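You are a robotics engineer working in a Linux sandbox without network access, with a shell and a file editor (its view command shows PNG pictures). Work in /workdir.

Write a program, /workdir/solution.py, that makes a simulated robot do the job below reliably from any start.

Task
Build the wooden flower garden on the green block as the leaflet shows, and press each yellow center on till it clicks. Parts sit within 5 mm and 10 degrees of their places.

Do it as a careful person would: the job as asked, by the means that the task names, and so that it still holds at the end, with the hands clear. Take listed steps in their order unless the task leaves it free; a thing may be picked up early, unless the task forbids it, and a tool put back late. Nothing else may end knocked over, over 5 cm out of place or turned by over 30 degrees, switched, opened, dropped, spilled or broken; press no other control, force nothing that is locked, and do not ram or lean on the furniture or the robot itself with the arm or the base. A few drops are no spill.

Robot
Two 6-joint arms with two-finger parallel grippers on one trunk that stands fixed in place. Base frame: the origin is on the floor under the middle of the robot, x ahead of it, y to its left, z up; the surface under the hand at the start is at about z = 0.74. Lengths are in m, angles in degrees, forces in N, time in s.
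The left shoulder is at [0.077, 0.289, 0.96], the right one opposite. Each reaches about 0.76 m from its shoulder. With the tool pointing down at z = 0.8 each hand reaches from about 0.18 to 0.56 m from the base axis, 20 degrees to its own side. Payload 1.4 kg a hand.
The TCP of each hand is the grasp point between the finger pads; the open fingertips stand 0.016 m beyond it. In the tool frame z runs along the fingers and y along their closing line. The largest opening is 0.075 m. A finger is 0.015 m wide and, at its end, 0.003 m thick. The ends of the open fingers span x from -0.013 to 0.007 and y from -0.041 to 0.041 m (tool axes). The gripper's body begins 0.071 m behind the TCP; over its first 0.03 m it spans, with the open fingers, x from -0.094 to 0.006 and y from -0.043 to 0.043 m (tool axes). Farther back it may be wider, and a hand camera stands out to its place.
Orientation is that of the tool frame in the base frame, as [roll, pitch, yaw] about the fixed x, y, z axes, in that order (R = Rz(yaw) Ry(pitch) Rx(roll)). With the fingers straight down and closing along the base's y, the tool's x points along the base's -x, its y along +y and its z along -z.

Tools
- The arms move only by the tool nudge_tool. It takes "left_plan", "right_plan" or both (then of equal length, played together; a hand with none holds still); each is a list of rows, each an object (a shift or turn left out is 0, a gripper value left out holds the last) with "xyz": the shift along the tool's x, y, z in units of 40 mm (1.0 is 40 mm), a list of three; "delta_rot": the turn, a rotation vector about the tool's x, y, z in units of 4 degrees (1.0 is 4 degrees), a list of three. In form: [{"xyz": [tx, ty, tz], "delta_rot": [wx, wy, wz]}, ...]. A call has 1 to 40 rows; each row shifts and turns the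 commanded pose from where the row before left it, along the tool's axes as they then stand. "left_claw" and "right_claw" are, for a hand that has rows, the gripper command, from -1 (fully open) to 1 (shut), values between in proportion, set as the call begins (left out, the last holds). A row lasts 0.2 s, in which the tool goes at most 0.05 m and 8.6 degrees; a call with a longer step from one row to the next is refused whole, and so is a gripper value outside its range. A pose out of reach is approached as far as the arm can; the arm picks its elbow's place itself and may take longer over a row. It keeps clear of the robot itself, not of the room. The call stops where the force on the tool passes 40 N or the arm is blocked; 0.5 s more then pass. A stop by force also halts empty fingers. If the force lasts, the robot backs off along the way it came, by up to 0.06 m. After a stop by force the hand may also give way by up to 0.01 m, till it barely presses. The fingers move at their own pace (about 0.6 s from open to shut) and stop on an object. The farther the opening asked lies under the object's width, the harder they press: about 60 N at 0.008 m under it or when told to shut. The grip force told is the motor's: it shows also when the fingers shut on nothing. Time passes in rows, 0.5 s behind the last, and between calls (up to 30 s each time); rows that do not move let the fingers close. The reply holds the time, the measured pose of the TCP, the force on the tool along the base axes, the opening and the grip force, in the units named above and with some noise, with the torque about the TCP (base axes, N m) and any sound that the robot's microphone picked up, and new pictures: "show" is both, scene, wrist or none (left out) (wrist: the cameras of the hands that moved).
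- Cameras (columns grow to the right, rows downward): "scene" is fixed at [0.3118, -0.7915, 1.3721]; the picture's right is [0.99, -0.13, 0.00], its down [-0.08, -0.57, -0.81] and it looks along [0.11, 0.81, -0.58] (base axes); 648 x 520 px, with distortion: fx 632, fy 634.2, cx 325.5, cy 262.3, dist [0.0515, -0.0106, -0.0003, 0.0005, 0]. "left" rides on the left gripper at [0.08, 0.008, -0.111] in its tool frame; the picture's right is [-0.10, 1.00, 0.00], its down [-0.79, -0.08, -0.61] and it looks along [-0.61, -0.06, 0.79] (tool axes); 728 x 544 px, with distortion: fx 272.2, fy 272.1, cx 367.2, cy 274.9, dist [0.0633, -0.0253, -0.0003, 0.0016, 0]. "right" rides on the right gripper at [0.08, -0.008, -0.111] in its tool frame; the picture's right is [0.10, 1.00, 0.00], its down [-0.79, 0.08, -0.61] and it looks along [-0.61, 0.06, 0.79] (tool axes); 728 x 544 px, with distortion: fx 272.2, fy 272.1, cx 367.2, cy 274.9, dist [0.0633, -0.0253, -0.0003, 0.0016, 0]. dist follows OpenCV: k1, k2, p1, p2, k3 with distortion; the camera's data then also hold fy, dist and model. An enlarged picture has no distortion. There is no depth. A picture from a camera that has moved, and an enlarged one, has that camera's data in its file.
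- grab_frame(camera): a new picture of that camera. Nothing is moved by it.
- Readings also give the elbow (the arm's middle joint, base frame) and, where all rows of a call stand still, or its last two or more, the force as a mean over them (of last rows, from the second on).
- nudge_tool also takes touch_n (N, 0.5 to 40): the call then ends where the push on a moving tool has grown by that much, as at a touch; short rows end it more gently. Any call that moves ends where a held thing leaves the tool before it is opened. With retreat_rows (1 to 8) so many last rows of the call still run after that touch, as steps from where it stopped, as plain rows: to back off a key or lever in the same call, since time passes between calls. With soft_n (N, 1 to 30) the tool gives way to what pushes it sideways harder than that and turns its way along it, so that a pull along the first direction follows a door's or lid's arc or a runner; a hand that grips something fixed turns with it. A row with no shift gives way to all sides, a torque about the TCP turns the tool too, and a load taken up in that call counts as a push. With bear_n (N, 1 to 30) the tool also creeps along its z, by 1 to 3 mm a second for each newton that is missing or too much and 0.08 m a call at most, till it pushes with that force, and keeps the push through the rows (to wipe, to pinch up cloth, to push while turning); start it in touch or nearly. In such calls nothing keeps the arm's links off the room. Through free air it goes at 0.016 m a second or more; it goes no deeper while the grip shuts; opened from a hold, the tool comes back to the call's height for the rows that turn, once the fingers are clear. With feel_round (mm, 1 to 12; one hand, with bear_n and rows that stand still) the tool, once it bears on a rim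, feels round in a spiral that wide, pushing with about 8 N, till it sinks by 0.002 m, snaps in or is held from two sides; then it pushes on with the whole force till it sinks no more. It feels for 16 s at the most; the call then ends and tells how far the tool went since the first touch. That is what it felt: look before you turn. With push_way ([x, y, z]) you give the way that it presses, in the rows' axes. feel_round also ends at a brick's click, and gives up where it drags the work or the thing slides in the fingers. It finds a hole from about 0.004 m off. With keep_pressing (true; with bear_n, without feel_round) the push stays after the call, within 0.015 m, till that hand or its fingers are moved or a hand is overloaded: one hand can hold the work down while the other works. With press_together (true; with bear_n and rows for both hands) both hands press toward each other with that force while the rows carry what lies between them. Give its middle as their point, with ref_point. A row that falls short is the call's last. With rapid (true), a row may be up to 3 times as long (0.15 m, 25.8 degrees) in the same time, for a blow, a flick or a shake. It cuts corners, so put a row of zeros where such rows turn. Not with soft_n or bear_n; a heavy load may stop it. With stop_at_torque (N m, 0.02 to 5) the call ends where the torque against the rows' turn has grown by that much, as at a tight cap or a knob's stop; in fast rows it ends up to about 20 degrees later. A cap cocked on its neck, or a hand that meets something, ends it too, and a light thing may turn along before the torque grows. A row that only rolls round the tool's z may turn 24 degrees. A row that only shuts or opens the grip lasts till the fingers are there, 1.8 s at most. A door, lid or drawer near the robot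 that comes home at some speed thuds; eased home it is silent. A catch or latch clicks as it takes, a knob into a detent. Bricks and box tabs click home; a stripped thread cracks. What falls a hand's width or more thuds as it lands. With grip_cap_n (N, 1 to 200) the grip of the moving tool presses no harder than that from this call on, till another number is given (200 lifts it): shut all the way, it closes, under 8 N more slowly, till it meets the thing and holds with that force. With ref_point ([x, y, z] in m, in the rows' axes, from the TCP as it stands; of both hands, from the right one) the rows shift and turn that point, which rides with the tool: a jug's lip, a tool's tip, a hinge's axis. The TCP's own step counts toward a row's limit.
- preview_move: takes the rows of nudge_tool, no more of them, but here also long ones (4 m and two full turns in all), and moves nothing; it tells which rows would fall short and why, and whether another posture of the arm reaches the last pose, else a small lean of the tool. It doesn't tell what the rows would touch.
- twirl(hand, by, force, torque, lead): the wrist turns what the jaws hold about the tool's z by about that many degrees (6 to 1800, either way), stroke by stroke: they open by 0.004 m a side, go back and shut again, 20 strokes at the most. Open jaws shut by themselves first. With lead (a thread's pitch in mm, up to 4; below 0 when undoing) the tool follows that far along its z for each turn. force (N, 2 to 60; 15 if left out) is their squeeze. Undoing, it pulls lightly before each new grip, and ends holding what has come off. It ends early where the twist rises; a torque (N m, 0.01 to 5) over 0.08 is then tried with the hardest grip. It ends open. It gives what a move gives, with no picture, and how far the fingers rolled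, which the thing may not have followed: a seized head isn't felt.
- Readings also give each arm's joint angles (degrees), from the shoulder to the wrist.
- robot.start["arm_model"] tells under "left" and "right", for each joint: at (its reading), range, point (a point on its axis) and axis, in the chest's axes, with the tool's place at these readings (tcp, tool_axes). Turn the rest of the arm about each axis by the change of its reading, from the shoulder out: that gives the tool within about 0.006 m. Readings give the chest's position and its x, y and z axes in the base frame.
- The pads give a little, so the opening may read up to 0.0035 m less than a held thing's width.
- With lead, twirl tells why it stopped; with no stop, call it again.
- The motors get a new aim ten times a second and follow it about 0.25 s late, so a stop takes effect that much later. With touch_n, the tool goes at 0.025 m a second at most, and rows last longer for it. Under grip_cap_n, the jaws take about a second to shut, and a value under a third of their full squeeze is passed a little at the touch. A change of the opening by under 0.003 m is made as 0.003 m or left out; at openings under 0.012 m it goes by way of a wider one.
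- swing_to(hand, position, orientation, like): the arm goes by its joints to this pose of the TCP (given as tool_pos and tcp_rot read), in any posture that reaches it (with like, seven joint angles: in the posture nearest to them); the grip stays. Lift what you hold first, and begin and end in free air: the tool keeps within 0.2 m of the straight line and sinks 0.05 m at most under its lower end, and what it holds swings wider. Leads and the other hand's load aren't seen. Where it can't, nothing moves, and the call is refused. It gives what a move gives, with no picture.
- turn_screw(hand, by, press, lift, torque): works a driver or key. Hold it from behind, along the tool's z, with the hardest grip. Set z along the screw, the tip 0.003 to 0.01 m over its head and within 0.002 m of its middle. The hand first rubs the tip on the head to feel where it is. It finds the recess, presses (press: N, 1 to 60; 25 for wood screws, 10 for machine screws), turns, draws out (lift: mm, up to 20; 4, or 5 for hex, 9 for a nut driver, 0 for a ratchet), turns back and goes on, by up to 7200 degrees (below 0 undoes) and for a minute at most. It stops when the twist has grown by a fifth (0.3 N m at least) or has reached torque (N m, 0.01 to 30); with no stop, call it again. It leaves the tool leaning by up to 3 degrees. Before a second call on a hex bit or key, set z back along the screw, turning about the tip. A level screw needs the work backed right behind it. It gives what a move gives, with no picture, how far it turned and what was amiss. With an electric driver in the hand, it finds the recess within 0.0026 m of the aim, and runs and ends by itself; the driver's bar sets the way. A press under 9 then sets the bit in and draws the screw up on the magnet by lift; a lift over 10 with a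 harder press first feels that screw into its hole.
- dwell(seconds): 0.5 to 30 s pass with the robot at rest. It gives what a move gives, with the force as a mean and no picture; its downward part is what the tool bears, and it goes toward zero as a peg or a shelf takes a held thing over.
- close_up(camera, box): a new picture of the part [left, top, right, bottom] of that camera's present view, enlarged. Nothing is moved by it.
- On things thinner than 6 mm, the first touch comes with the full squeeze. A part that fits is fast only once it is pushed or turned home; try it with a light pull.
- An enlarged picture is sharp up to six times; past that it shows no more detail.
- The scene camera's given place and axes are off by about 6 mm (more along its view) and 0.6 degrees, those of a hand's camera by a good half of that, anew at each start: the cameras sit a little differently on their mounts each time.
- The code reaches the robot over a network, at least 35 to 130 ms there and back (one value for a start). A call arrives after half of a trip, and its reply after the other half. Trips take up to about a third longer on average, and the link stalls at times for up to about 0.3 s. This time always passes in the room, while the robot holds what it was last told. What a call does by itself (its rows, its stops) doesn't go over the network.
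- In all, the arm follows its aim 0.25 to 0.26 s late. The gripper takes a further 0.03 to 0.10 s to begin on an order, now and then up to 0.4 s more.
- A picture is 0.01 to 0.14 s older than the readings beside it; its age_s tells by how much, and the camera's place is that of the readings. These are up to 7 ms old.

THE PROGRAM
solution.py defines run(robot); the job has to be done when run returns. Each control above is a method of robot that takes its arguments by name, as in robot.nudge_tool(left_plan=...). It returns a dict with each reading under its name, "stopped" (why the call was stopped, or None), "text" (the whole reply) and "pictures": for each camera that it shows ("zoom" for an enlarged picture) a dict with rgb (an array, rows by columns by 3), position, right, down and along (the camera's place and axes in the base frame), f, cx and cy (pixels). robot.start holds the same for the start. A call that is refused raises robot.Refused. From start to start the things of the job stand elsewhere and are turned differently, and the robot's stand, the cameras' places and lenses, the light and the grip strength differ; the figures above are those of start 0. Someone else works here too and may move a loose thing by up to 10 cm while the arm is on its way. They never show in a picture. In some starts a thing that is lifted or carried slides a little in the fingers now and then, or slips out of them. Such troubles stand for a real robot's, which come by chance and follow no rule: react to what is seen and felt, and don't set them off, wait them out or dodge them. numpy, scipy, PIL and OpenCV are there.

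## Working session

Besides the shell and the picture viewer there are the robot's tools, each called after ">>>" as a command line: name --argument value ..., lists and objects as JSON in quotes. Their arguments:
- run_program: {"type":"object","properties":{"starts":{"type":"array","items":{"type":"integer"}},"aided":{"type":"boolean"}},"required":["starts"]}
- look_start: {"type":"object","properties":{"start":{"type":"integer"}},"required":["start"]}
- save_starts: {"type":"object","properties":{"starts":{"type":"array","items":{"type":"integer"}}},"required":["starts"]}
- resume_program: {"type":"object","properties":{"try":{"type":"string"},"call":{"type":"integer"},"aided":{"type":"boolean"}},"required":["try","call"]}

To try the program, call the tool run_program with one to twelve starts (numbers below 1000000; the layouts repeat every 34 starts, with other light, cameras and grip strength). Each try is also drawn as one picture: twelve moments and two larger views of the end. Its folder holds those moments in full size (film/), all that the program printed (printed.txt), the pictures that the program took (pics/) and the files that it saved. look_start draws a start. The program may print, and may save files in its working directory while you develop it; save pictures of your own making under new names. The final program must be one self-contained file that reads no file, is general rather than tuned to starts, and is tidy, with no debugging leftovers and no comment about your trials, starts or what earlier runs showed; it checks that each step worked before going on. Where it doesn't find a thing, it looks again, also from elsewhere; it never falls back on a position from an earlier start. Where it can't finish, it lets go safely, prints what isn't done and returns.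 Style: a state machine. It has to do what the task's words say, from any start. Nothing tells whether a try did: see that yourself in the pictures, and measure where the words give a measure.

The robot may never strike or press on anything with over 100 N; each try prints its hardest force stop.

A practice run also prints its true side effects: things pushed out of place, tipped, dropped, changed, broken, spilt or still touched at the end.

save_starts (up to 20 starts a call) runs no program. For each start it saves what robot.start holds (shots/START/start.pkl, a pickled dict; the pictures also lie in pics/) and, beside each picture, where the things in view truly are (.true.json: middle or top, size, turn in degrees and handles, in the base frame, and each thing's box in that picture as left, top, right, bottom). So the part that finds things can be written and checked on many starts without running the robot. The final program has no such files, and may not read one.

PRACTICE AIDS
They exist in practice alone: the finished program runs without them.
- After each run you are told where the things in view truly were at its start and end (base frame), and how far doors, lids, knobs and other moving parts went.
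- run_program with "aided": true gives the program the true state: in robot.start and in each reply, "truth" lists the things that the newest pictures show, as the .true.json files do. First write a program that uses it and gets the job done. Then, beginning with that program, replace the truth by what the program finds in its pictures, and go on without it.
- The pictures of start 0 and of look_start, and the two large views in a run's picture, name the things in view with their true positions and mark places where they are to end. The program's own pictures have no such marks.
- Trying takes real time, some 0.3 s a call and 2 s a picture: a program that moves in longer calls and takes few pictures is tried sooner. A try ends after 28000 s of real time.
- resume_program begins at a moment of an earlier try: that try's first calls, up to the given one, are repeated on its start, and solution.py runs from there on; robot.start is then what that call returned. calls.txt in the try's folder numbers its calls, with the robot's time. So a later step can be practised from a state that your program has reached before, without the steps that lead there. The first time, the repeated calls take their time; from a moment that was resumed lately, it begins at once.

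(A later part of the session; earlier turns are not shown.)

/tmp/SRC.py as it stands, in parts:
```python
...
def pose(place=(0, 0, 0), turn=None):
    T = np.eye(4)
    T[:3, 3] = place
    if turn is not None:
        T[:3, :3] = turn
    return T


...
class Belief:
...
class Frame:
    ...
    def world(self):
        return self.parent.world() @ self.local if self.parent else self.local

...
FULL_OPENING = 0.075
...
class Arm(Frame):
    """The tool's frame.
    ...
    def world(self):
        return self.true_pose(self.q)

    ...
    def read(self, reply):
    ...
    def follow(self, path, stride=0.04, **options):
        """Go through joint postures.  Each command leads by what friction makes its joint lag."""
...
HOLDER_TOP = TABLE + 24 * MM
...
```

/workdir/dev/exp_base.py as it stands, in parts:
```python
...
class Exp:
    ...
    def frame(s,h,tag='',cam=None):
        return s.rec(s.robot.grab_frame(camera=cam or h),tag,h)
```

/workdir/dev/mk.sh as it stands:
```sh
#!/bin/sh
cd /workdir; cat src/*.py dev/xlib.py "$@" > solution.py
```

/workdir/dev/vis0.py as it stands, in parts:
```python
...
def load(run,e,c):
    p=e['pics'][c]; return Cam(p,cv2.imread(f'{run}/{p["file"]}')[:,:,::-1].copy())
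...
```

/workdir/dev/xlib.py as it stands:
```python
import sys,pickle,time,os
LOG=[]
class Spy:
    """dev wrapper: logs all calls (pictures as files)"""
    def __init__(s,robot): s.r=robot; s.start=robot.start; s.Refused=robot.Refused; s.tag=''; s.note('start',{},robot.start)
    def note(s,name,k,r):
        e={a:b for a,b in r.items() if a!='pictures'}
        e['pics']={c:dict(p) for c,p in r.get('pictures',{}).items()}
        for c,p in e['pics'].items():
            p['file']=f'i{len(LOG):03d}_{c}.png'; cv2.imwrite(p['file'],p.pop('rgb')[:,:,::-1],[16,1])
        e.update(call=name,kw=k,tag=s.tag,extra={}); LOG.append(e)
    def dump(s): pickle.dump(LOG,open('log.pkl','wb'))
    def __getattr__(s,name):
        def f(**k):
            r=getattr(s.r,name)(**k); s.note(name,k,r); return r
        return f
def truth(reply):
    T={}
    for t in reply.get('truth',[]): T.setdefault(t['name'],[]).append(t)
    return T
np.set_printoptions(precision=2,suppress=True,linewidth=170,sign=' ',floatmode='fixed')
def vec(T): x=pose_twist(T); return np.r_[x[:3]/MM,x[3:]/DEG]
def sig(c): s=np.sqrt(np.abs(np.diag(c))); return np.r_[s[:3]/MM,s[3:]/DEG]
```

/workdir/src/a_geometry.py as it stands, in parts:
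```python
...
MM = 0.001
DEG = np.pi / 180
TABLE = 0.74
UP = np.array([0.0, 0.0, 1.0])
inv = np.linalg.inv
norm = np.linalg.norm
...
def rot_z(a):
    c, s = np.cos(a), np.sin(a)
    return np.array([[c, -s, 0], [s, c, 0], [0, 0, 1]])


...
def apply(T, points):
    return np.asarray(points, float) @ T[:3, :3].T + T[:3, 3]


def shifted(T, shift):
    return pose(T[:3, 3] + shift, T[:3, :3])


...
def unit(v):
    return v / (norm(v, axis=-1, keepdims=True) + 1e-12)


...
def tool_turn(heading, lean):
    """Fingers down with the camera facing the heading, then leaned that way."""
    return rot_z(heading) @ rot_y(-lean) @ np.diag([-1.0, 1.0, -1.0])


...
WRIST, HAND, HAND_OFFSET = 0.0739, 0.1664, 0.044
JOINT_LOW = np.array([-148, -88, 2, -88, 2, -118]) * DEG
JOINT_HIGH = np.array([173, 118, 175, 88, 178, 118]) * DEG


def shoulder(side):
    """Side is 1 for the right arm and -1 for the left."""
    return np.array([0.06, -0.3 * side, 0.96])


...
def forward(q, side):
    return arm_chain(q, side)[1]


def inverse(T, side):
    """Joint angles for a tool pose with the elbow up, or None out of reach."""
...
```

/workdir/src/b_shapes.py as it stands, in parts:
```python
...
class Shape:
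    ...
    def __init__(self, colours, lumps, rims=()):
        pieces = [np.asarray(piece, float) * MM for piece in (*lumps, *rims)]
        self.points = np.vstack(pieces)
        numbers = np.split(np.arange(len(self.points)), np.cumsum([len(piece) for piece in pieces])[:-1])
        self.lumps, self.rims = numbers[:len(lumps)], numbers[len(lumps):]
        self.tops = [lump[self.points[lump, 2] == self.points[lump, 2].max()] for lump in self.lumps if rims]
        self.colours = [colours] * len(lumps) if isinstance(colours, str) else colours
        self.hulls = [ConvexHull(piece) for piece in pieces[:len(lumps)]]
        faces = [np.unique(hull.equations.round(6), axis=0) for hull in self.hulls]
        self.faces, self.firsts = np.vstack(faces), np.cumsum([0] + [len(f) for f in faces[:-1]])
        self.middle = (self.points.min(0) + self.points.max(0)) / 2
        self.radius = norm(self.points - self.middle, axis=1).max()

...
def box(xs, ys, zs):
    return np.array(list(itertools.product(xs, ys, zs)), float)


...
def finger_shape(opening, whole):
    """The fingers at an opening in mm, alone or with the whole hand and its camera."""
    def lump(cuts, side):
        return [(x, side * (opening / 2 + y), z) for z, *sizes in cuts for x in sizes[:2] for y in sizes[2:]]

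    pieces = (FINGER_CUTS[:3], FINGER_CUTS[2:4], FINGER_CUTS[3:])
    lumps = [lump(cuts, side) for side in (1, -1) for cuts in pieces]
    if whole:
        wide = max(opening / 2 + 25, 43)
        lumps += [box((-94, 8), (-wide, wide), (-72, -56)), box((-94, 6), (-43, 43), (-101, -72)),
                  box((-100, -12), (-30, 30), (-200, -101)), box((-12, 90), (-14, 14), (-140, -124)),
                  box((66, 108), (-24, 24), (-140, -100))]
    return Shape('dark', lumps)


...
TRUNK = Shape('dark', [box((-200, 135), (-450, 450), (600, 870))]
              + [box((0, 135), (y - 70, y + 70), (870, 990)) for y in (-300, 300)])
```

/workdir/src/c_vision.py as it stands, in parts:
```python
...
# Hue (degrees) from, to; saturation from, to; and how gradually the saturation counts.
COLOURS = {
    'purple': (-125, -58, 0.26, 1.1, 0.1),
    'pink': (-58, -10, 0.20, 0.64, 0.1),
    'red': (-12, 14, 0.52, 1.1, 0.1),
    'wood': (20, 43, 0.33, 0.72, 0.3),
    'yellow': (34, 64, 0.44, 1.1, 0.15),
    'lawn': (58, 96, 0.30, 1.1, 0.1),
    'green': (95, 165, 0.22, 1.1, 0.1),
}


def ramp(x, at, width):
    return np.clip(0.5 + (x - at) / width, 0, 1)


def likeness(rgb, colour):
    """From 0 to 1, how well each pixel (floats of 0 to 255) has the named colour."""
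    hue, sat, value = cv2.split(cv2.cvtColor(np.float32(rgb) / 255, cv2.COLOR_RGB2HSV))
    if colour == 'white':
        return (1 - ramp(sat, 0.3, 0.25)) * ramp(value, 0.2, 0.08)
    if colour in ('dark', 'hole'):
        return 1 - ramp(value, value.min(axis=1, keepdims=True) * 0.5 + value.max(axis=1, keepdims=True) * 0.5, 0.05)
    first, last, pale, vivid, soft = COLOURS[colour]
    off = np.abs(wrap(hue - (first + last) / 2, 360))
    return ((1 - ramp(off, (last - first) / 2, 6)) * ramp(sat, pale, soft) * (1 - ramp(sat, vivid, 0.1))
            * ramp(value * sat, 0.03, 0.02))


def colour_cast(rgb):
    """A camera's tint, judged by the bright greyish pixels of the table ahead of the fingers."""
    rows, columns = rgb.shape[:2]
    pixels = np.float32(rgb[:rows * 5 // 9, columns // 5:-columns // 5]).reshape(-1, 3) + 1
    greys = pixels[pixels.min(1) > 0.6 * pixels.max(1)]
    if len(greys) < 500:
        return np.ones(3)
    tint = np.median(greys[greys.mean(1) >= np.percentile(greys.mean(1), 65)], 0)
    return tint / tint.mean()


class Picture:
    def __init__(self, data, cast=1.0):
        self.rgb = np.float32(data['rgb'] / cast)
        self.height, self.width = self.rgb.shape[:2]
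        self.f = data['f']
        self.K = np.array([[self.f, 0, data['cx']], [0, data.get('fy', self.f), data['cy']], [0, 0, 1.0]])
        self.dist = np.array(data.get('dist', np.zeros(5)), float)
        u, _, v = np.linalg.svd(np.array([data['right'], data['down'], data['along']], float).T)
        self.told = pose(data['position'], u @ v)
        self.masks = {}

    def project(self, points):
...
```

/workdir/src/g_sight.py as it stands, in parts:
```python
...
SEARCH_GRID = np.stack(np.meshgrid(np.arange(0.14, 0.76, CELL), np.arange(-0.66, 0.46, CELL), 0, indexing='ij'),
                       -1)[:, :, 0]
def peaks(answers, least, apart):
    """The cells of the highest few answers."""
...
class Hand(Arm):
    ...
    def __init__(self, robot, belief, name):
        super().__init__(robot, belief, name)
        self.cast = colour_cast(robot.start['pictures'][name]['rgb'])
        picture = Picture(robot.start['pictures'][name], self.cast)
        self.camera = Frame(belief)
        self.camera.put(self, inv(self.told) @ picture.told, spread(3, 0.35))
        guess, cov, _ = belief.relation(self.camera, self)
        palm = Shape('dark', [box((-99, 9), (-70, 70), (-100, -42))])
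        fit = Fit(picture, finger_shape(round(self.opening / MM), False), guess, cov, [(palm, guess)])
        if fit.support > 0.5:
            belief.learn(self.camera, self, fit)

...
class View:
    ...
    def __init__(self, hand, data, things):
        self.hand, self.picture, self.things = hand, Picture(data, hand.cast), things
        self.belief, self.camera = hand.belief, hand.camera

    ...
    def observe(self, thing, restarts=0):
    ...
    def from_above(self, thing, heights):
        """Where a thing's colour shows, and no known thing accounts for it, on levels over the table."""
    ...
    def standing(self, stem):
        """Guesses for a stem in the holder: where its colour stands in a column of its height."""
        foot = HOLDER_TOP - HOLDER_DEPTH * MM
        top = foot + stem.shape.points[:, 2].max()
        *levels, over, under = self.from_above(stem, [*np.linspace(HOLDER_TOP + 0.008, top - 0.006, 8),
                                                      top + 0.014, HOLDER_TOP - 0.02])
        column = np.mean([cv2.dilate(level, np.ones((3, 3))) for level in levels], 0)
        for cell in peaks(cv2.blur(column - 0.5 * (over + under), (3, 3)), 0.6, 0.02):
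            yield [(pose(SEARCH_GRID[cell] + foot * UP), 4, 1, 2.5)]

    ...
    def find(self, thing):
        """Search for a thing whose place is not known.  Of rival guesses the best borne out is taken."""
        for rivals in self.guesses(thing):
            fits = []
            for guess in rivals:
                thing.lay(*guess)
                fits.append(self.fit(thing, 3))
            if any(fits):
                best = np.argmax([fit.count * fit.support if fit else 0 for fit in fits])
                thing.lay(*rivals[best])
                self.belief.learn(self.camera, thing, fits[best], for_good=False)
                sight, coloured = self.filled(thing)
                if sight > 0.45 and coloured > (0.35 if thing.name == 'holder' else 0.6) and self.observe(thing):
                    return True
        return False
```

View /workdir/dev/t1.png

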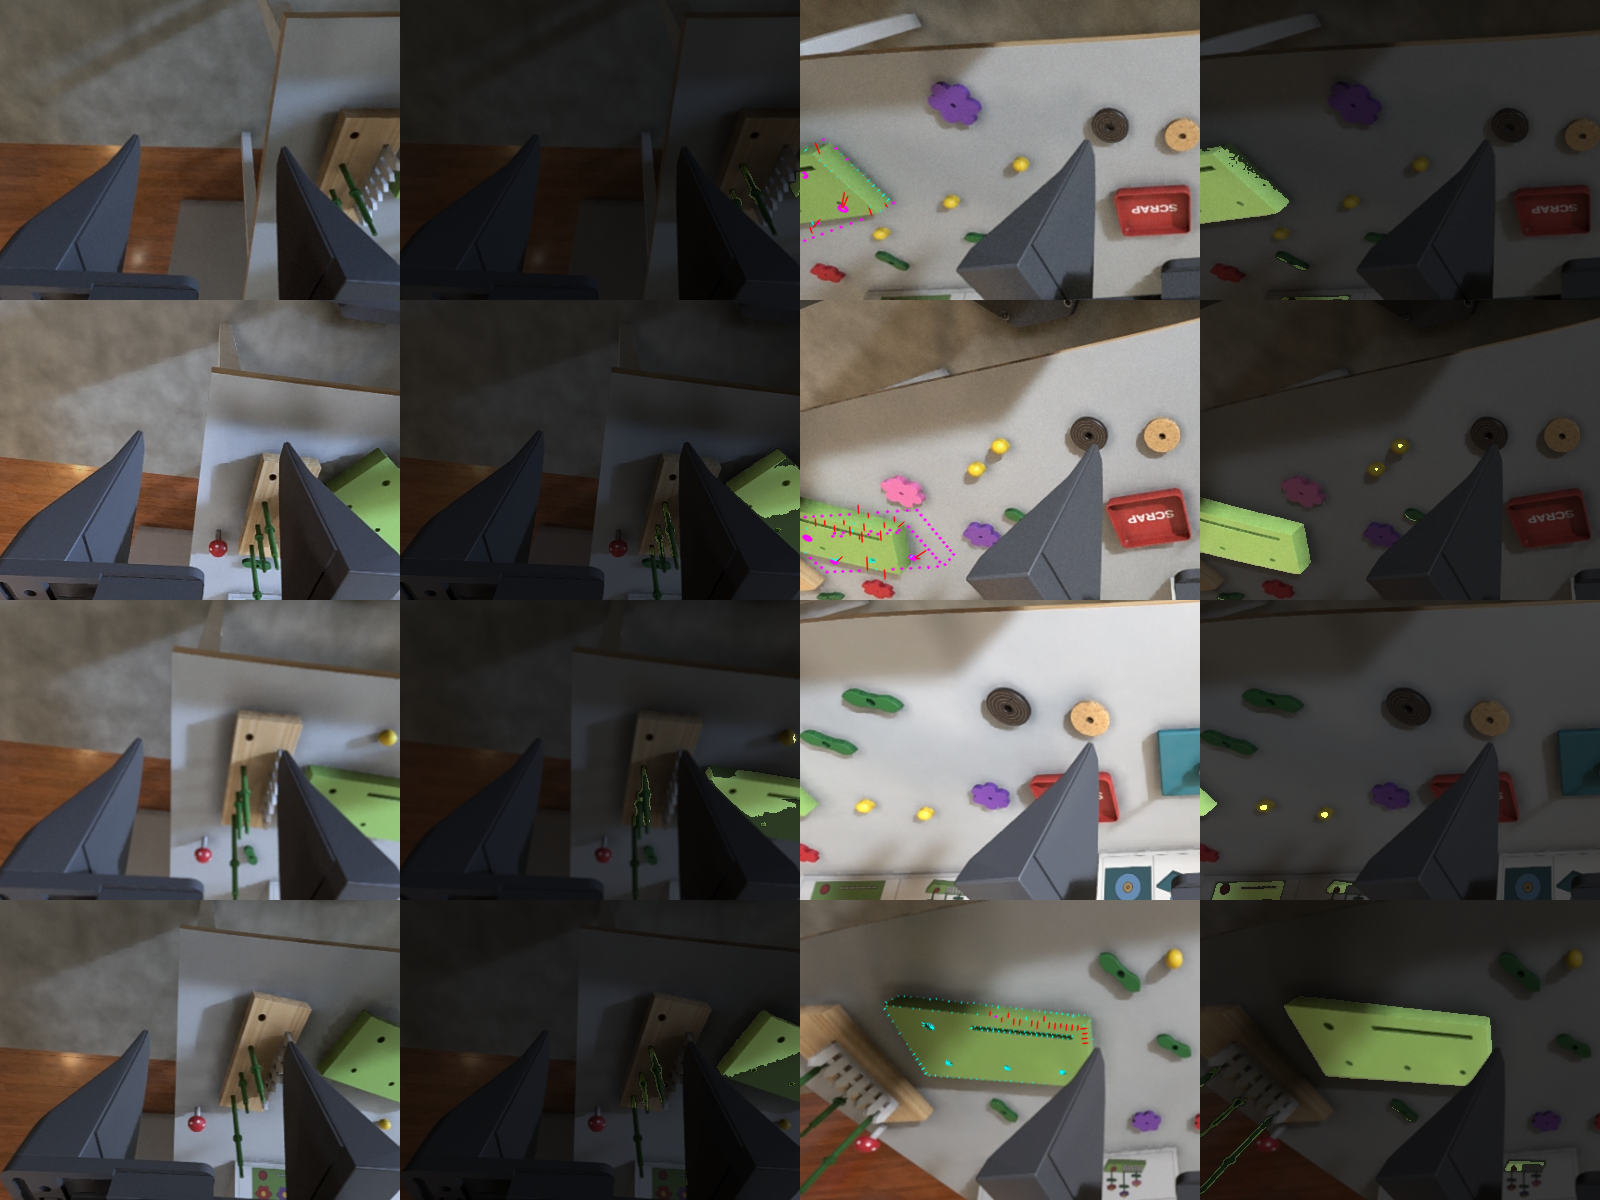

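```bash
cd /workdir; python3 - <<'E'
p='src/c_vision.py'; s=open(p).read()
a=s.index("COLOURS = {"); b=s.index("def ramp")
s=s[:a]+'''COLOURS = {
    'purple': (-115, -45, 0.26, 1.1, 0.1),
    'pink': (-46, -3, 0.22, 0.64, 0.1),
    'red': (-13, 12, 0.58, 1.1, 0.14),
    'wood': (19, 41, 0.39, 0.72, 0.3),
    'yellow': (33, 64, 0.46, 1.1, 0.15),
    'lawn': (55, 94, 0.30, 1.1, 0.1),
    'green': (91, 160, 0.22, 1.1, 0.1),
}


'''+s[b:]
a=s.index("def colour_cast"); b=s.index("        self.height, self.width")
s=s[:a]+'''class Picture:
    def __init__(self, data):
        self.rgb = np.float32(data['rgb'])
'''+s[b:]
s=s.replace("(1 - ramp(sat, 0.3, 0.25))","(1 - ramp(sat, 0.35, 0.25))")
open(p,'w').write(s)
p='src/g_sight.py'; s=open(p).read()
s=s.replace('''        self.cast = colour_cast(robot.start['pictures'][name]['rgb'])
        picture = Picture(robot.start['pictures'][name], self.cast)
''','''        picture = Picture(robot.start['pictures'][name])
''').replace("Picture(data, hand.cast)","Picture(data)")
a=s.index("        *levels, over, under"); b=s.index("            yield [(pose(SEARCH_GRID[cell] + foot")
s=s[:a]+'''        heights = [*np.linspace(HOLDER_TOP + 0.008, top - 0.006, 8), top + 0.016, HOLDER_TOP - 0.022]
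        *levels, over, under = (cv2.dilate(level, np.ones((3, 3))) for level in self.from_above(stem, heights))
        for cell in peaks(cv2.blur(np.mean(levels, 0) - 0.6 * np.maximum(over, under), (3, 3)), 0.6, 0.02):
'''+s[b:]
s=s.replace('''                if sight > 0.45 and coloured > (0.35 if thing.name == 'holder' else 0.6) and self.observe(thing):''','''                needed = {'holder': (0.5, 0.35), 'lawn': (0.45, 0.6), 'fence': (0.3, 0.4)}.get(thing.name, (0.7, 0.6))
                if sight > needed[0] and coloured > needed[1] and self.observe(thing):''')
open(p,'w').write(s)
E
export OMP_NUM_THREADS=1; python3 dev/det0.py $(seq 0 16) > /tmp/a.txt 2>&1 &  python3 dev/det0.py $(seq 17 33) > /tmp/b.txt 2>&1; wait; cat /tmp/a.txt /tmp/b.txt | sed -E 's/ [a-z]{3}:[0-6](\/[0-2])?\*?( |$)/ /g;s/ [a-z]{3}:[0-6](\/[0-2])?\*?( |$)/ /g'
```

```text
0 7s lon:- sho:- hol:- fen:- toa:2 cen:1* 
1 7s mid:- pin:1* lea:2* lea:- 
2 7s sho:2 pur:2* lea:1 lea:- 
3 6s sho:2 pur:1/1* lea:3 cen:1*
4 6s sho:1 hol:? red:1* lea:1* 
5 8s lon:- sho:- hol:? pur:84/11 red:- toa:- lea:52/13 lea:- cen:93 cen:68
6 7s mid:- hol:? red:2* lea:2 
7 8s lon:- mid:- sho:32 hol:? red:3* lea:0 cen:- cen:-
8 9s lon:- mid:- sho:- hol:- fen:- toa:1 lea:- 
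9 7s lon:- mid:- sho:31 fen:- toa:- lea:- 
10 7s lon:- mid:- hol:- fen:- pin:- toa:- cen:3* cen:-
11 6s sho:2* pur:2* lea:2/1 cen:-
12 8s lon:- mid:- hol:? red:2* toa:- cen:2 cen:- cen:-
13 10s lon:- mid:- sho:- hol:- fen:- toa:- lea:- cen:-
14 6s lon:- fen:1* toa:3 lea:- 
15 8s lon:- mid:- sho:- pur:2* lea:1 cen:4
16 7s lon:- mid:- sho:- hol:- fen:- toa:- lea:- 
17 8s lon:48 mid:- sho:36 fen:- pin:1/3* pur:- red:- toa:26 lea:21/5 cen:13
18 8s lon:- mid:149 pin:5/1* lea:3/1* lea:- 
19 6s lon:- mid:136 sho:- hol:? red:1* lea:2 
20 9s lon:- mid:- sho:- hol:? fen:- pur:57/2 red:- toa:- lea:71/1 cen:58
21 6s lon:- hol:? red:1 lea:2* 
22 6s sho:3 pur:3/1* toa:- cen:2* 
23 8s lon:- mid:- sho:- hol:- fen:- red:- toa:- lea:- 
24 6s sho:4* pur:2* lea:2* cen:2
25 7s mid:- hol:? red:- lea:3/2 
26 8s lon:- mid:- sho:- pur:2* toa:- cen:2 cen:-
27 6s sho:4 pur:0 lea:2* cen:2
28 7s lon:- fen:0* pur:- lea:1/1* cen:1
29 7s lon:- mid:- sho:- hol:? fen:- pin:- toa:- cen:3* 
30 7s lon:- fen:1 red:- lea:2* cen:-
31 8s lon:- mid:- sho:- hol:- fen:- toa:1 cen:0* 
32 7s lon:- fen:0* toa:0* lea:- 
33 7s lon:- mid:- sho:44 pur:3/1* lea:3* cen:-
```

```bash
cd /workdir; python3 - <<'E'
p='src/a_geometry.py'; s=open(p).read()
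s=s.replace('''JOINT_LOW = np.array([-148, -88, 2, -88, 2, -118]) * DEG
JOINT_HIGH = np.array([173, 118, 175, 88, 178, 118]) * DEG''','''JOINT_LOW = np.array([-75, -30, 26, -88, 15, -118]) * DEG
JOINT_HIGH = np.array([85, 112, 156, 88, 165, 118]) * DEG''')
s=s.replace('''def shoulder(side):''','''def leeway(q):
    """How far the joint that is nearest to an end of its useful range is from it."""
    return -1.0 if q is None else min((q - JOINT_LOW).min(), (JOINT_HIGH - q).min())


def shoulder(side):''')
open(p,'w').write(s)
E
cat > src/h_plan.py <<'E'

# --------------------------------------------------------------------------
# Planning: grips, ways through the air, and spots to set a part down between
# --------------------------------------------------------------------------

PAD = 10 * MM
LEANS = np.array([0, 8, 15, 22, 29, 35]) * DEG
NEVER = 1000.0


class Grip:
    """The tool's pose T in a part's frame."""

    def __init__(self, pads, heading, width, lean):
        turn = tool_turn(heading * DEG, lean)
        self.T = pose(np.array(pads) * MM - turn[:, 2] * PAD, turn)
        self.width, self.lean = width * MM, lean
        self.wide = min(self.width + 18 * MM, FULL_OPENING)
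        self.slack = min(self.width + 9 * MM, FULL_OPENING)


def equal_poses(thing, T):
    count = thing.kind.symmetry
    return [T @ pose(turn=rot_z(2 * np.pi * k / count)) for k in range(count)]


class Space:
    """The room a hand has among some things, given as clouds of points.

    The leaflet leans back somewhere behind the parts and is not measured, so
    reaching past the far edge of the ground that they cover counts as a risk.
    """

    def __init__(self, clouds, ground):
        self.points = np.vstack([[0, 0, 0], *clouds])
        self.lanes = np.arange(-0.8, 0.8, 0.02)
        aside = np.maximum(np.abs(self.lanes[:, None] - ground[:, 1]) - 0.06, 0)
        self.edge = (ground[:, 0] - 0.3 * aside).max(1)

    def gap(self, shape, T):
        return min(shape.gap(apply(inv(T), self.points)), TRUNK.gap(apply(T, shape.corners)))

    def overreach(self, shape, T):
        x, y, z = apply(T, shape.corners).T
        return max((x - np.interp(y, self.lanes, self.edge) - 0.35 * (z - TABLE)).max(), 0)

    def cost(self, hand, T, opening, rise):
        """How awkward it is to come straight down to T from that far above."""
        shape, error = finger_shape(round(opening / MM), True), hand.told @ inv(hand.world())
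        postures = [inverse(error @ shifted(T, up * UP), hand.side) for up in (0, rise)]
        room = min(map(leeway, postures))
        if room < 3 * DEG:
            return NEVER
        above_tips = shape.corners[shape.corners[:, 2] < 0]
        gap = min(apply(T, above_tips)[:, 2].min() - TABLE,
                  *(self.gap(shape, shifted(T, up * UP)) for up in np.linspace(0, rise, 3)))
        if gap < 2 * MM:
            return NEVER
        twisted = (postures[0][4] - np.pi / 2) ** 2 + 0.2 * postures[0][5] ** 2
        return (6 * np.exp(-room / (9 * DEG)) + 8 * np.exp(-gap / (5 * MM)) + twisted
                + (self.overreach(shape, T) / (20 * MM)) ** 2)

    def best(self, hand, poses, opening, rise):
        return min(((self.cost(hand, T, opening, rise), T) for T in poses), key=lambda entry: entry[0])

    def route(self, hand, goal, load):
        """Postures that lead to the goal posture over everything, or None."""
        error = inv(hand.told) @ hand.world()
        solids = [(hand.shape, error)] + ([(load.shape, error @ load.local)] if load else [])

        def room(q):
            T = forward(q, hand.side)
            gap = min(min(self.gap(shape, T @ at), apply(T @ at, shape.corners)[:, 2].min() - TABLE)
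                      for shape, at in solids)
            return gap, self.overreach(hand.shape, T @ error)

        def leg(a, b, ends):
            start, end = forward(a, hand.side), forward(b, hand.side)
            length = norm(start[:3, 3] - end[:3, 3]) + 0.12 * np.abs(a - b).max()
            risk = 0.0
            for q in np.linspace(a, b, int(length / 0.012) + 3)[1:]:
                gap, over = room(q)
                place = forward(q, hand.side)[:3, 3]
                least = min(0.016, *(near - 0.002 + 0.1 * norm(place - at) for at, near, _ in ends))
                if gap < least:
                    return NEVER
                risk = max(risk, 8 * (0.03 - gap) * (least == 0.016), 8 * (over - max(far for *_, far in ends)))
            return length + risk

        def stations(q):
            T = forward(q, hand.side)
            inward = unit((shoulder(hand.side) - T[:3, 3]) * [1, 1, 0])
            raised = [inverse(shifted(T, up * UP + back * inward), hand.side)
                      for up in (0.04, 0.09, 0.14, 0.19, 0.25, 0.31) for back in (0, 0.06, 0.14) if back < up]
            return [q] + [station for station in raised if leeway(station) > 2 * DEG]

        ends = [(forward(q, hand.side)[:3, 3], *room(q)) for q in (hand.q, goal)]
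        outs, ins = ([(leg(station, q, ends) if station is not q else 0, station) for station in stations(q)]
                     for q in (hand.q, goal))
        best, path = NEVER, None
        for (out, a), (back, b) in sorted(itertools.product(outs, ins), key=lambda pair: pair[0][0] + pair[1][0]):
            if out + back + 0.12 * np.abs(a - b).max() < best:
                cost = out + back + leg(a, b, ends)
                if cost < best:
                    best, path = cost, [a] * (a is not hand.q) + [b] * (b is not goal) + [goal]
        return path
E
python3 - <<'E'
p='/workdir/src/b_shapes.py'; s=open(p).read()
s=s.replace('''        self.middle = (self.points.min(0)''','''        self.corners = self.points[::1 + len(self.points) // 150]
        self.middle = (self.points.min(0)''')
s=s.replace("box((-100, -12), (-30, 30), (-200, -101))","box((-100, -12), (-32, 32), (-260, -101))")
open(p,'w').write(s)
E
cat > dev/e6.py <<'E'
VANT={'right':[(.30,-.14,1.02,0,12),(.30,-.40,1.04,0,12),(.36,-.24,1.04,-35,20),(.40,-.05,1.02,15,22),(.40,-.20,1.03,0,24)],
      'left':[(.30,.14,1.02,0,12),(.38,.05,1.02,-15,22),(.38,.24,1.02,0,20)]}
def run(robot):
    R=Spy(robot)
    try:
        B=Belief(); A={h:Arm(R,B,h) for h in('right','left')}
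        park=lambda a:a.follow([inverse(pose([.24,-.38*a.side,1.06],tool_turn(0,10*DEG)),a.side)])
        def up(a): a.follow([inverse(shifted(a.told,[-.02,0,1.03-a.told[2,3]]),a.side)])
        up(A['right']); up(A['left']); park(A['left'])
        for h,a in A.items():
            for x,y,z,hd,ln in VANT[h]:
                R.tag='view'; a.follow([inverse(pose([x,y,z],tool_turn(hd*DEG,ln*DEG)),a.side)],show='wrist')
            R.tag=''; park(a)
    finally: R.dump()
E
dev/mk.sh dev/e6.py; python3 - <<'E'
import sys; sys.path.insert(0,'/workdir/dev')
from devlib import *
exec(open('/workdir/dev/e6.py').read())
for h,V in VANT.items():
    for x,y,z,hd,ln in V: q=inverse(pose([x,y,z],tool_turn(hd*DEG,ln*DEG)),1 if h=='right' else -1); print(q/DEG,leeway(q)/DEG)
P=[]
for s in range(34):
    st=pickle.load(open(f'/workdir/shots/{s}/start.pkl','rb')); P.append([*st['right_tool_pos'],*st['left_tool_pos'],*st['right_tcp_rot']])
P=np.array(P); print(P.min(0),P.max(0)); print(P[[5,7,16,23]])
E
```

```text
[ 32.78   2.96  91.45  75.47  96.46  32.21] 12.534919995184524
[-21.93  -2.46  92.30  79.00  85.55 -21.49] 8.999766434787412
[  13.49    2.82   87.28   76.34  104.84   46.72] 11.660199156017578
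[ 37.44  24.94  64.91  69.67  98.22  20.96] 18.33105479925581
[ 17.74   6.79  86.51  63.72  97.12  16.29] 24.2780295522502
[ 32.78   2.96  91.45  75.47  96.46  32.21] 12.534919995184524
[ 39.25  20.93  70.58  68.27  98.85  22.67] 19.731063437154226
[ 11.15   3.47  91.74  65.14  93.79  10.49] 22.863166399498915
[   0.19   -0.53    0.96    0.26   -0.02    0.96 -180.00   -1.10 -180.00] [  0.34  -0.10   1.02   0.35   0.47   1.01 179.80   0.50 179.90]
[[   0.27   -0.46    0.96    0.26    0.47    0.96 -179.10   -0.10  179.50]
 [   0.26   -0.46    0.99    0.31    0.11    0.96 -179.30    0.00  179.70]
 [   0.23   -0.50    0.96    0.29    0.42    0.96 -179.40   -0.30  179.90]
 [   0.24   -0.49    0.96    0.28    0.43    0.96 -179.00   -0.10  179.70]]
```

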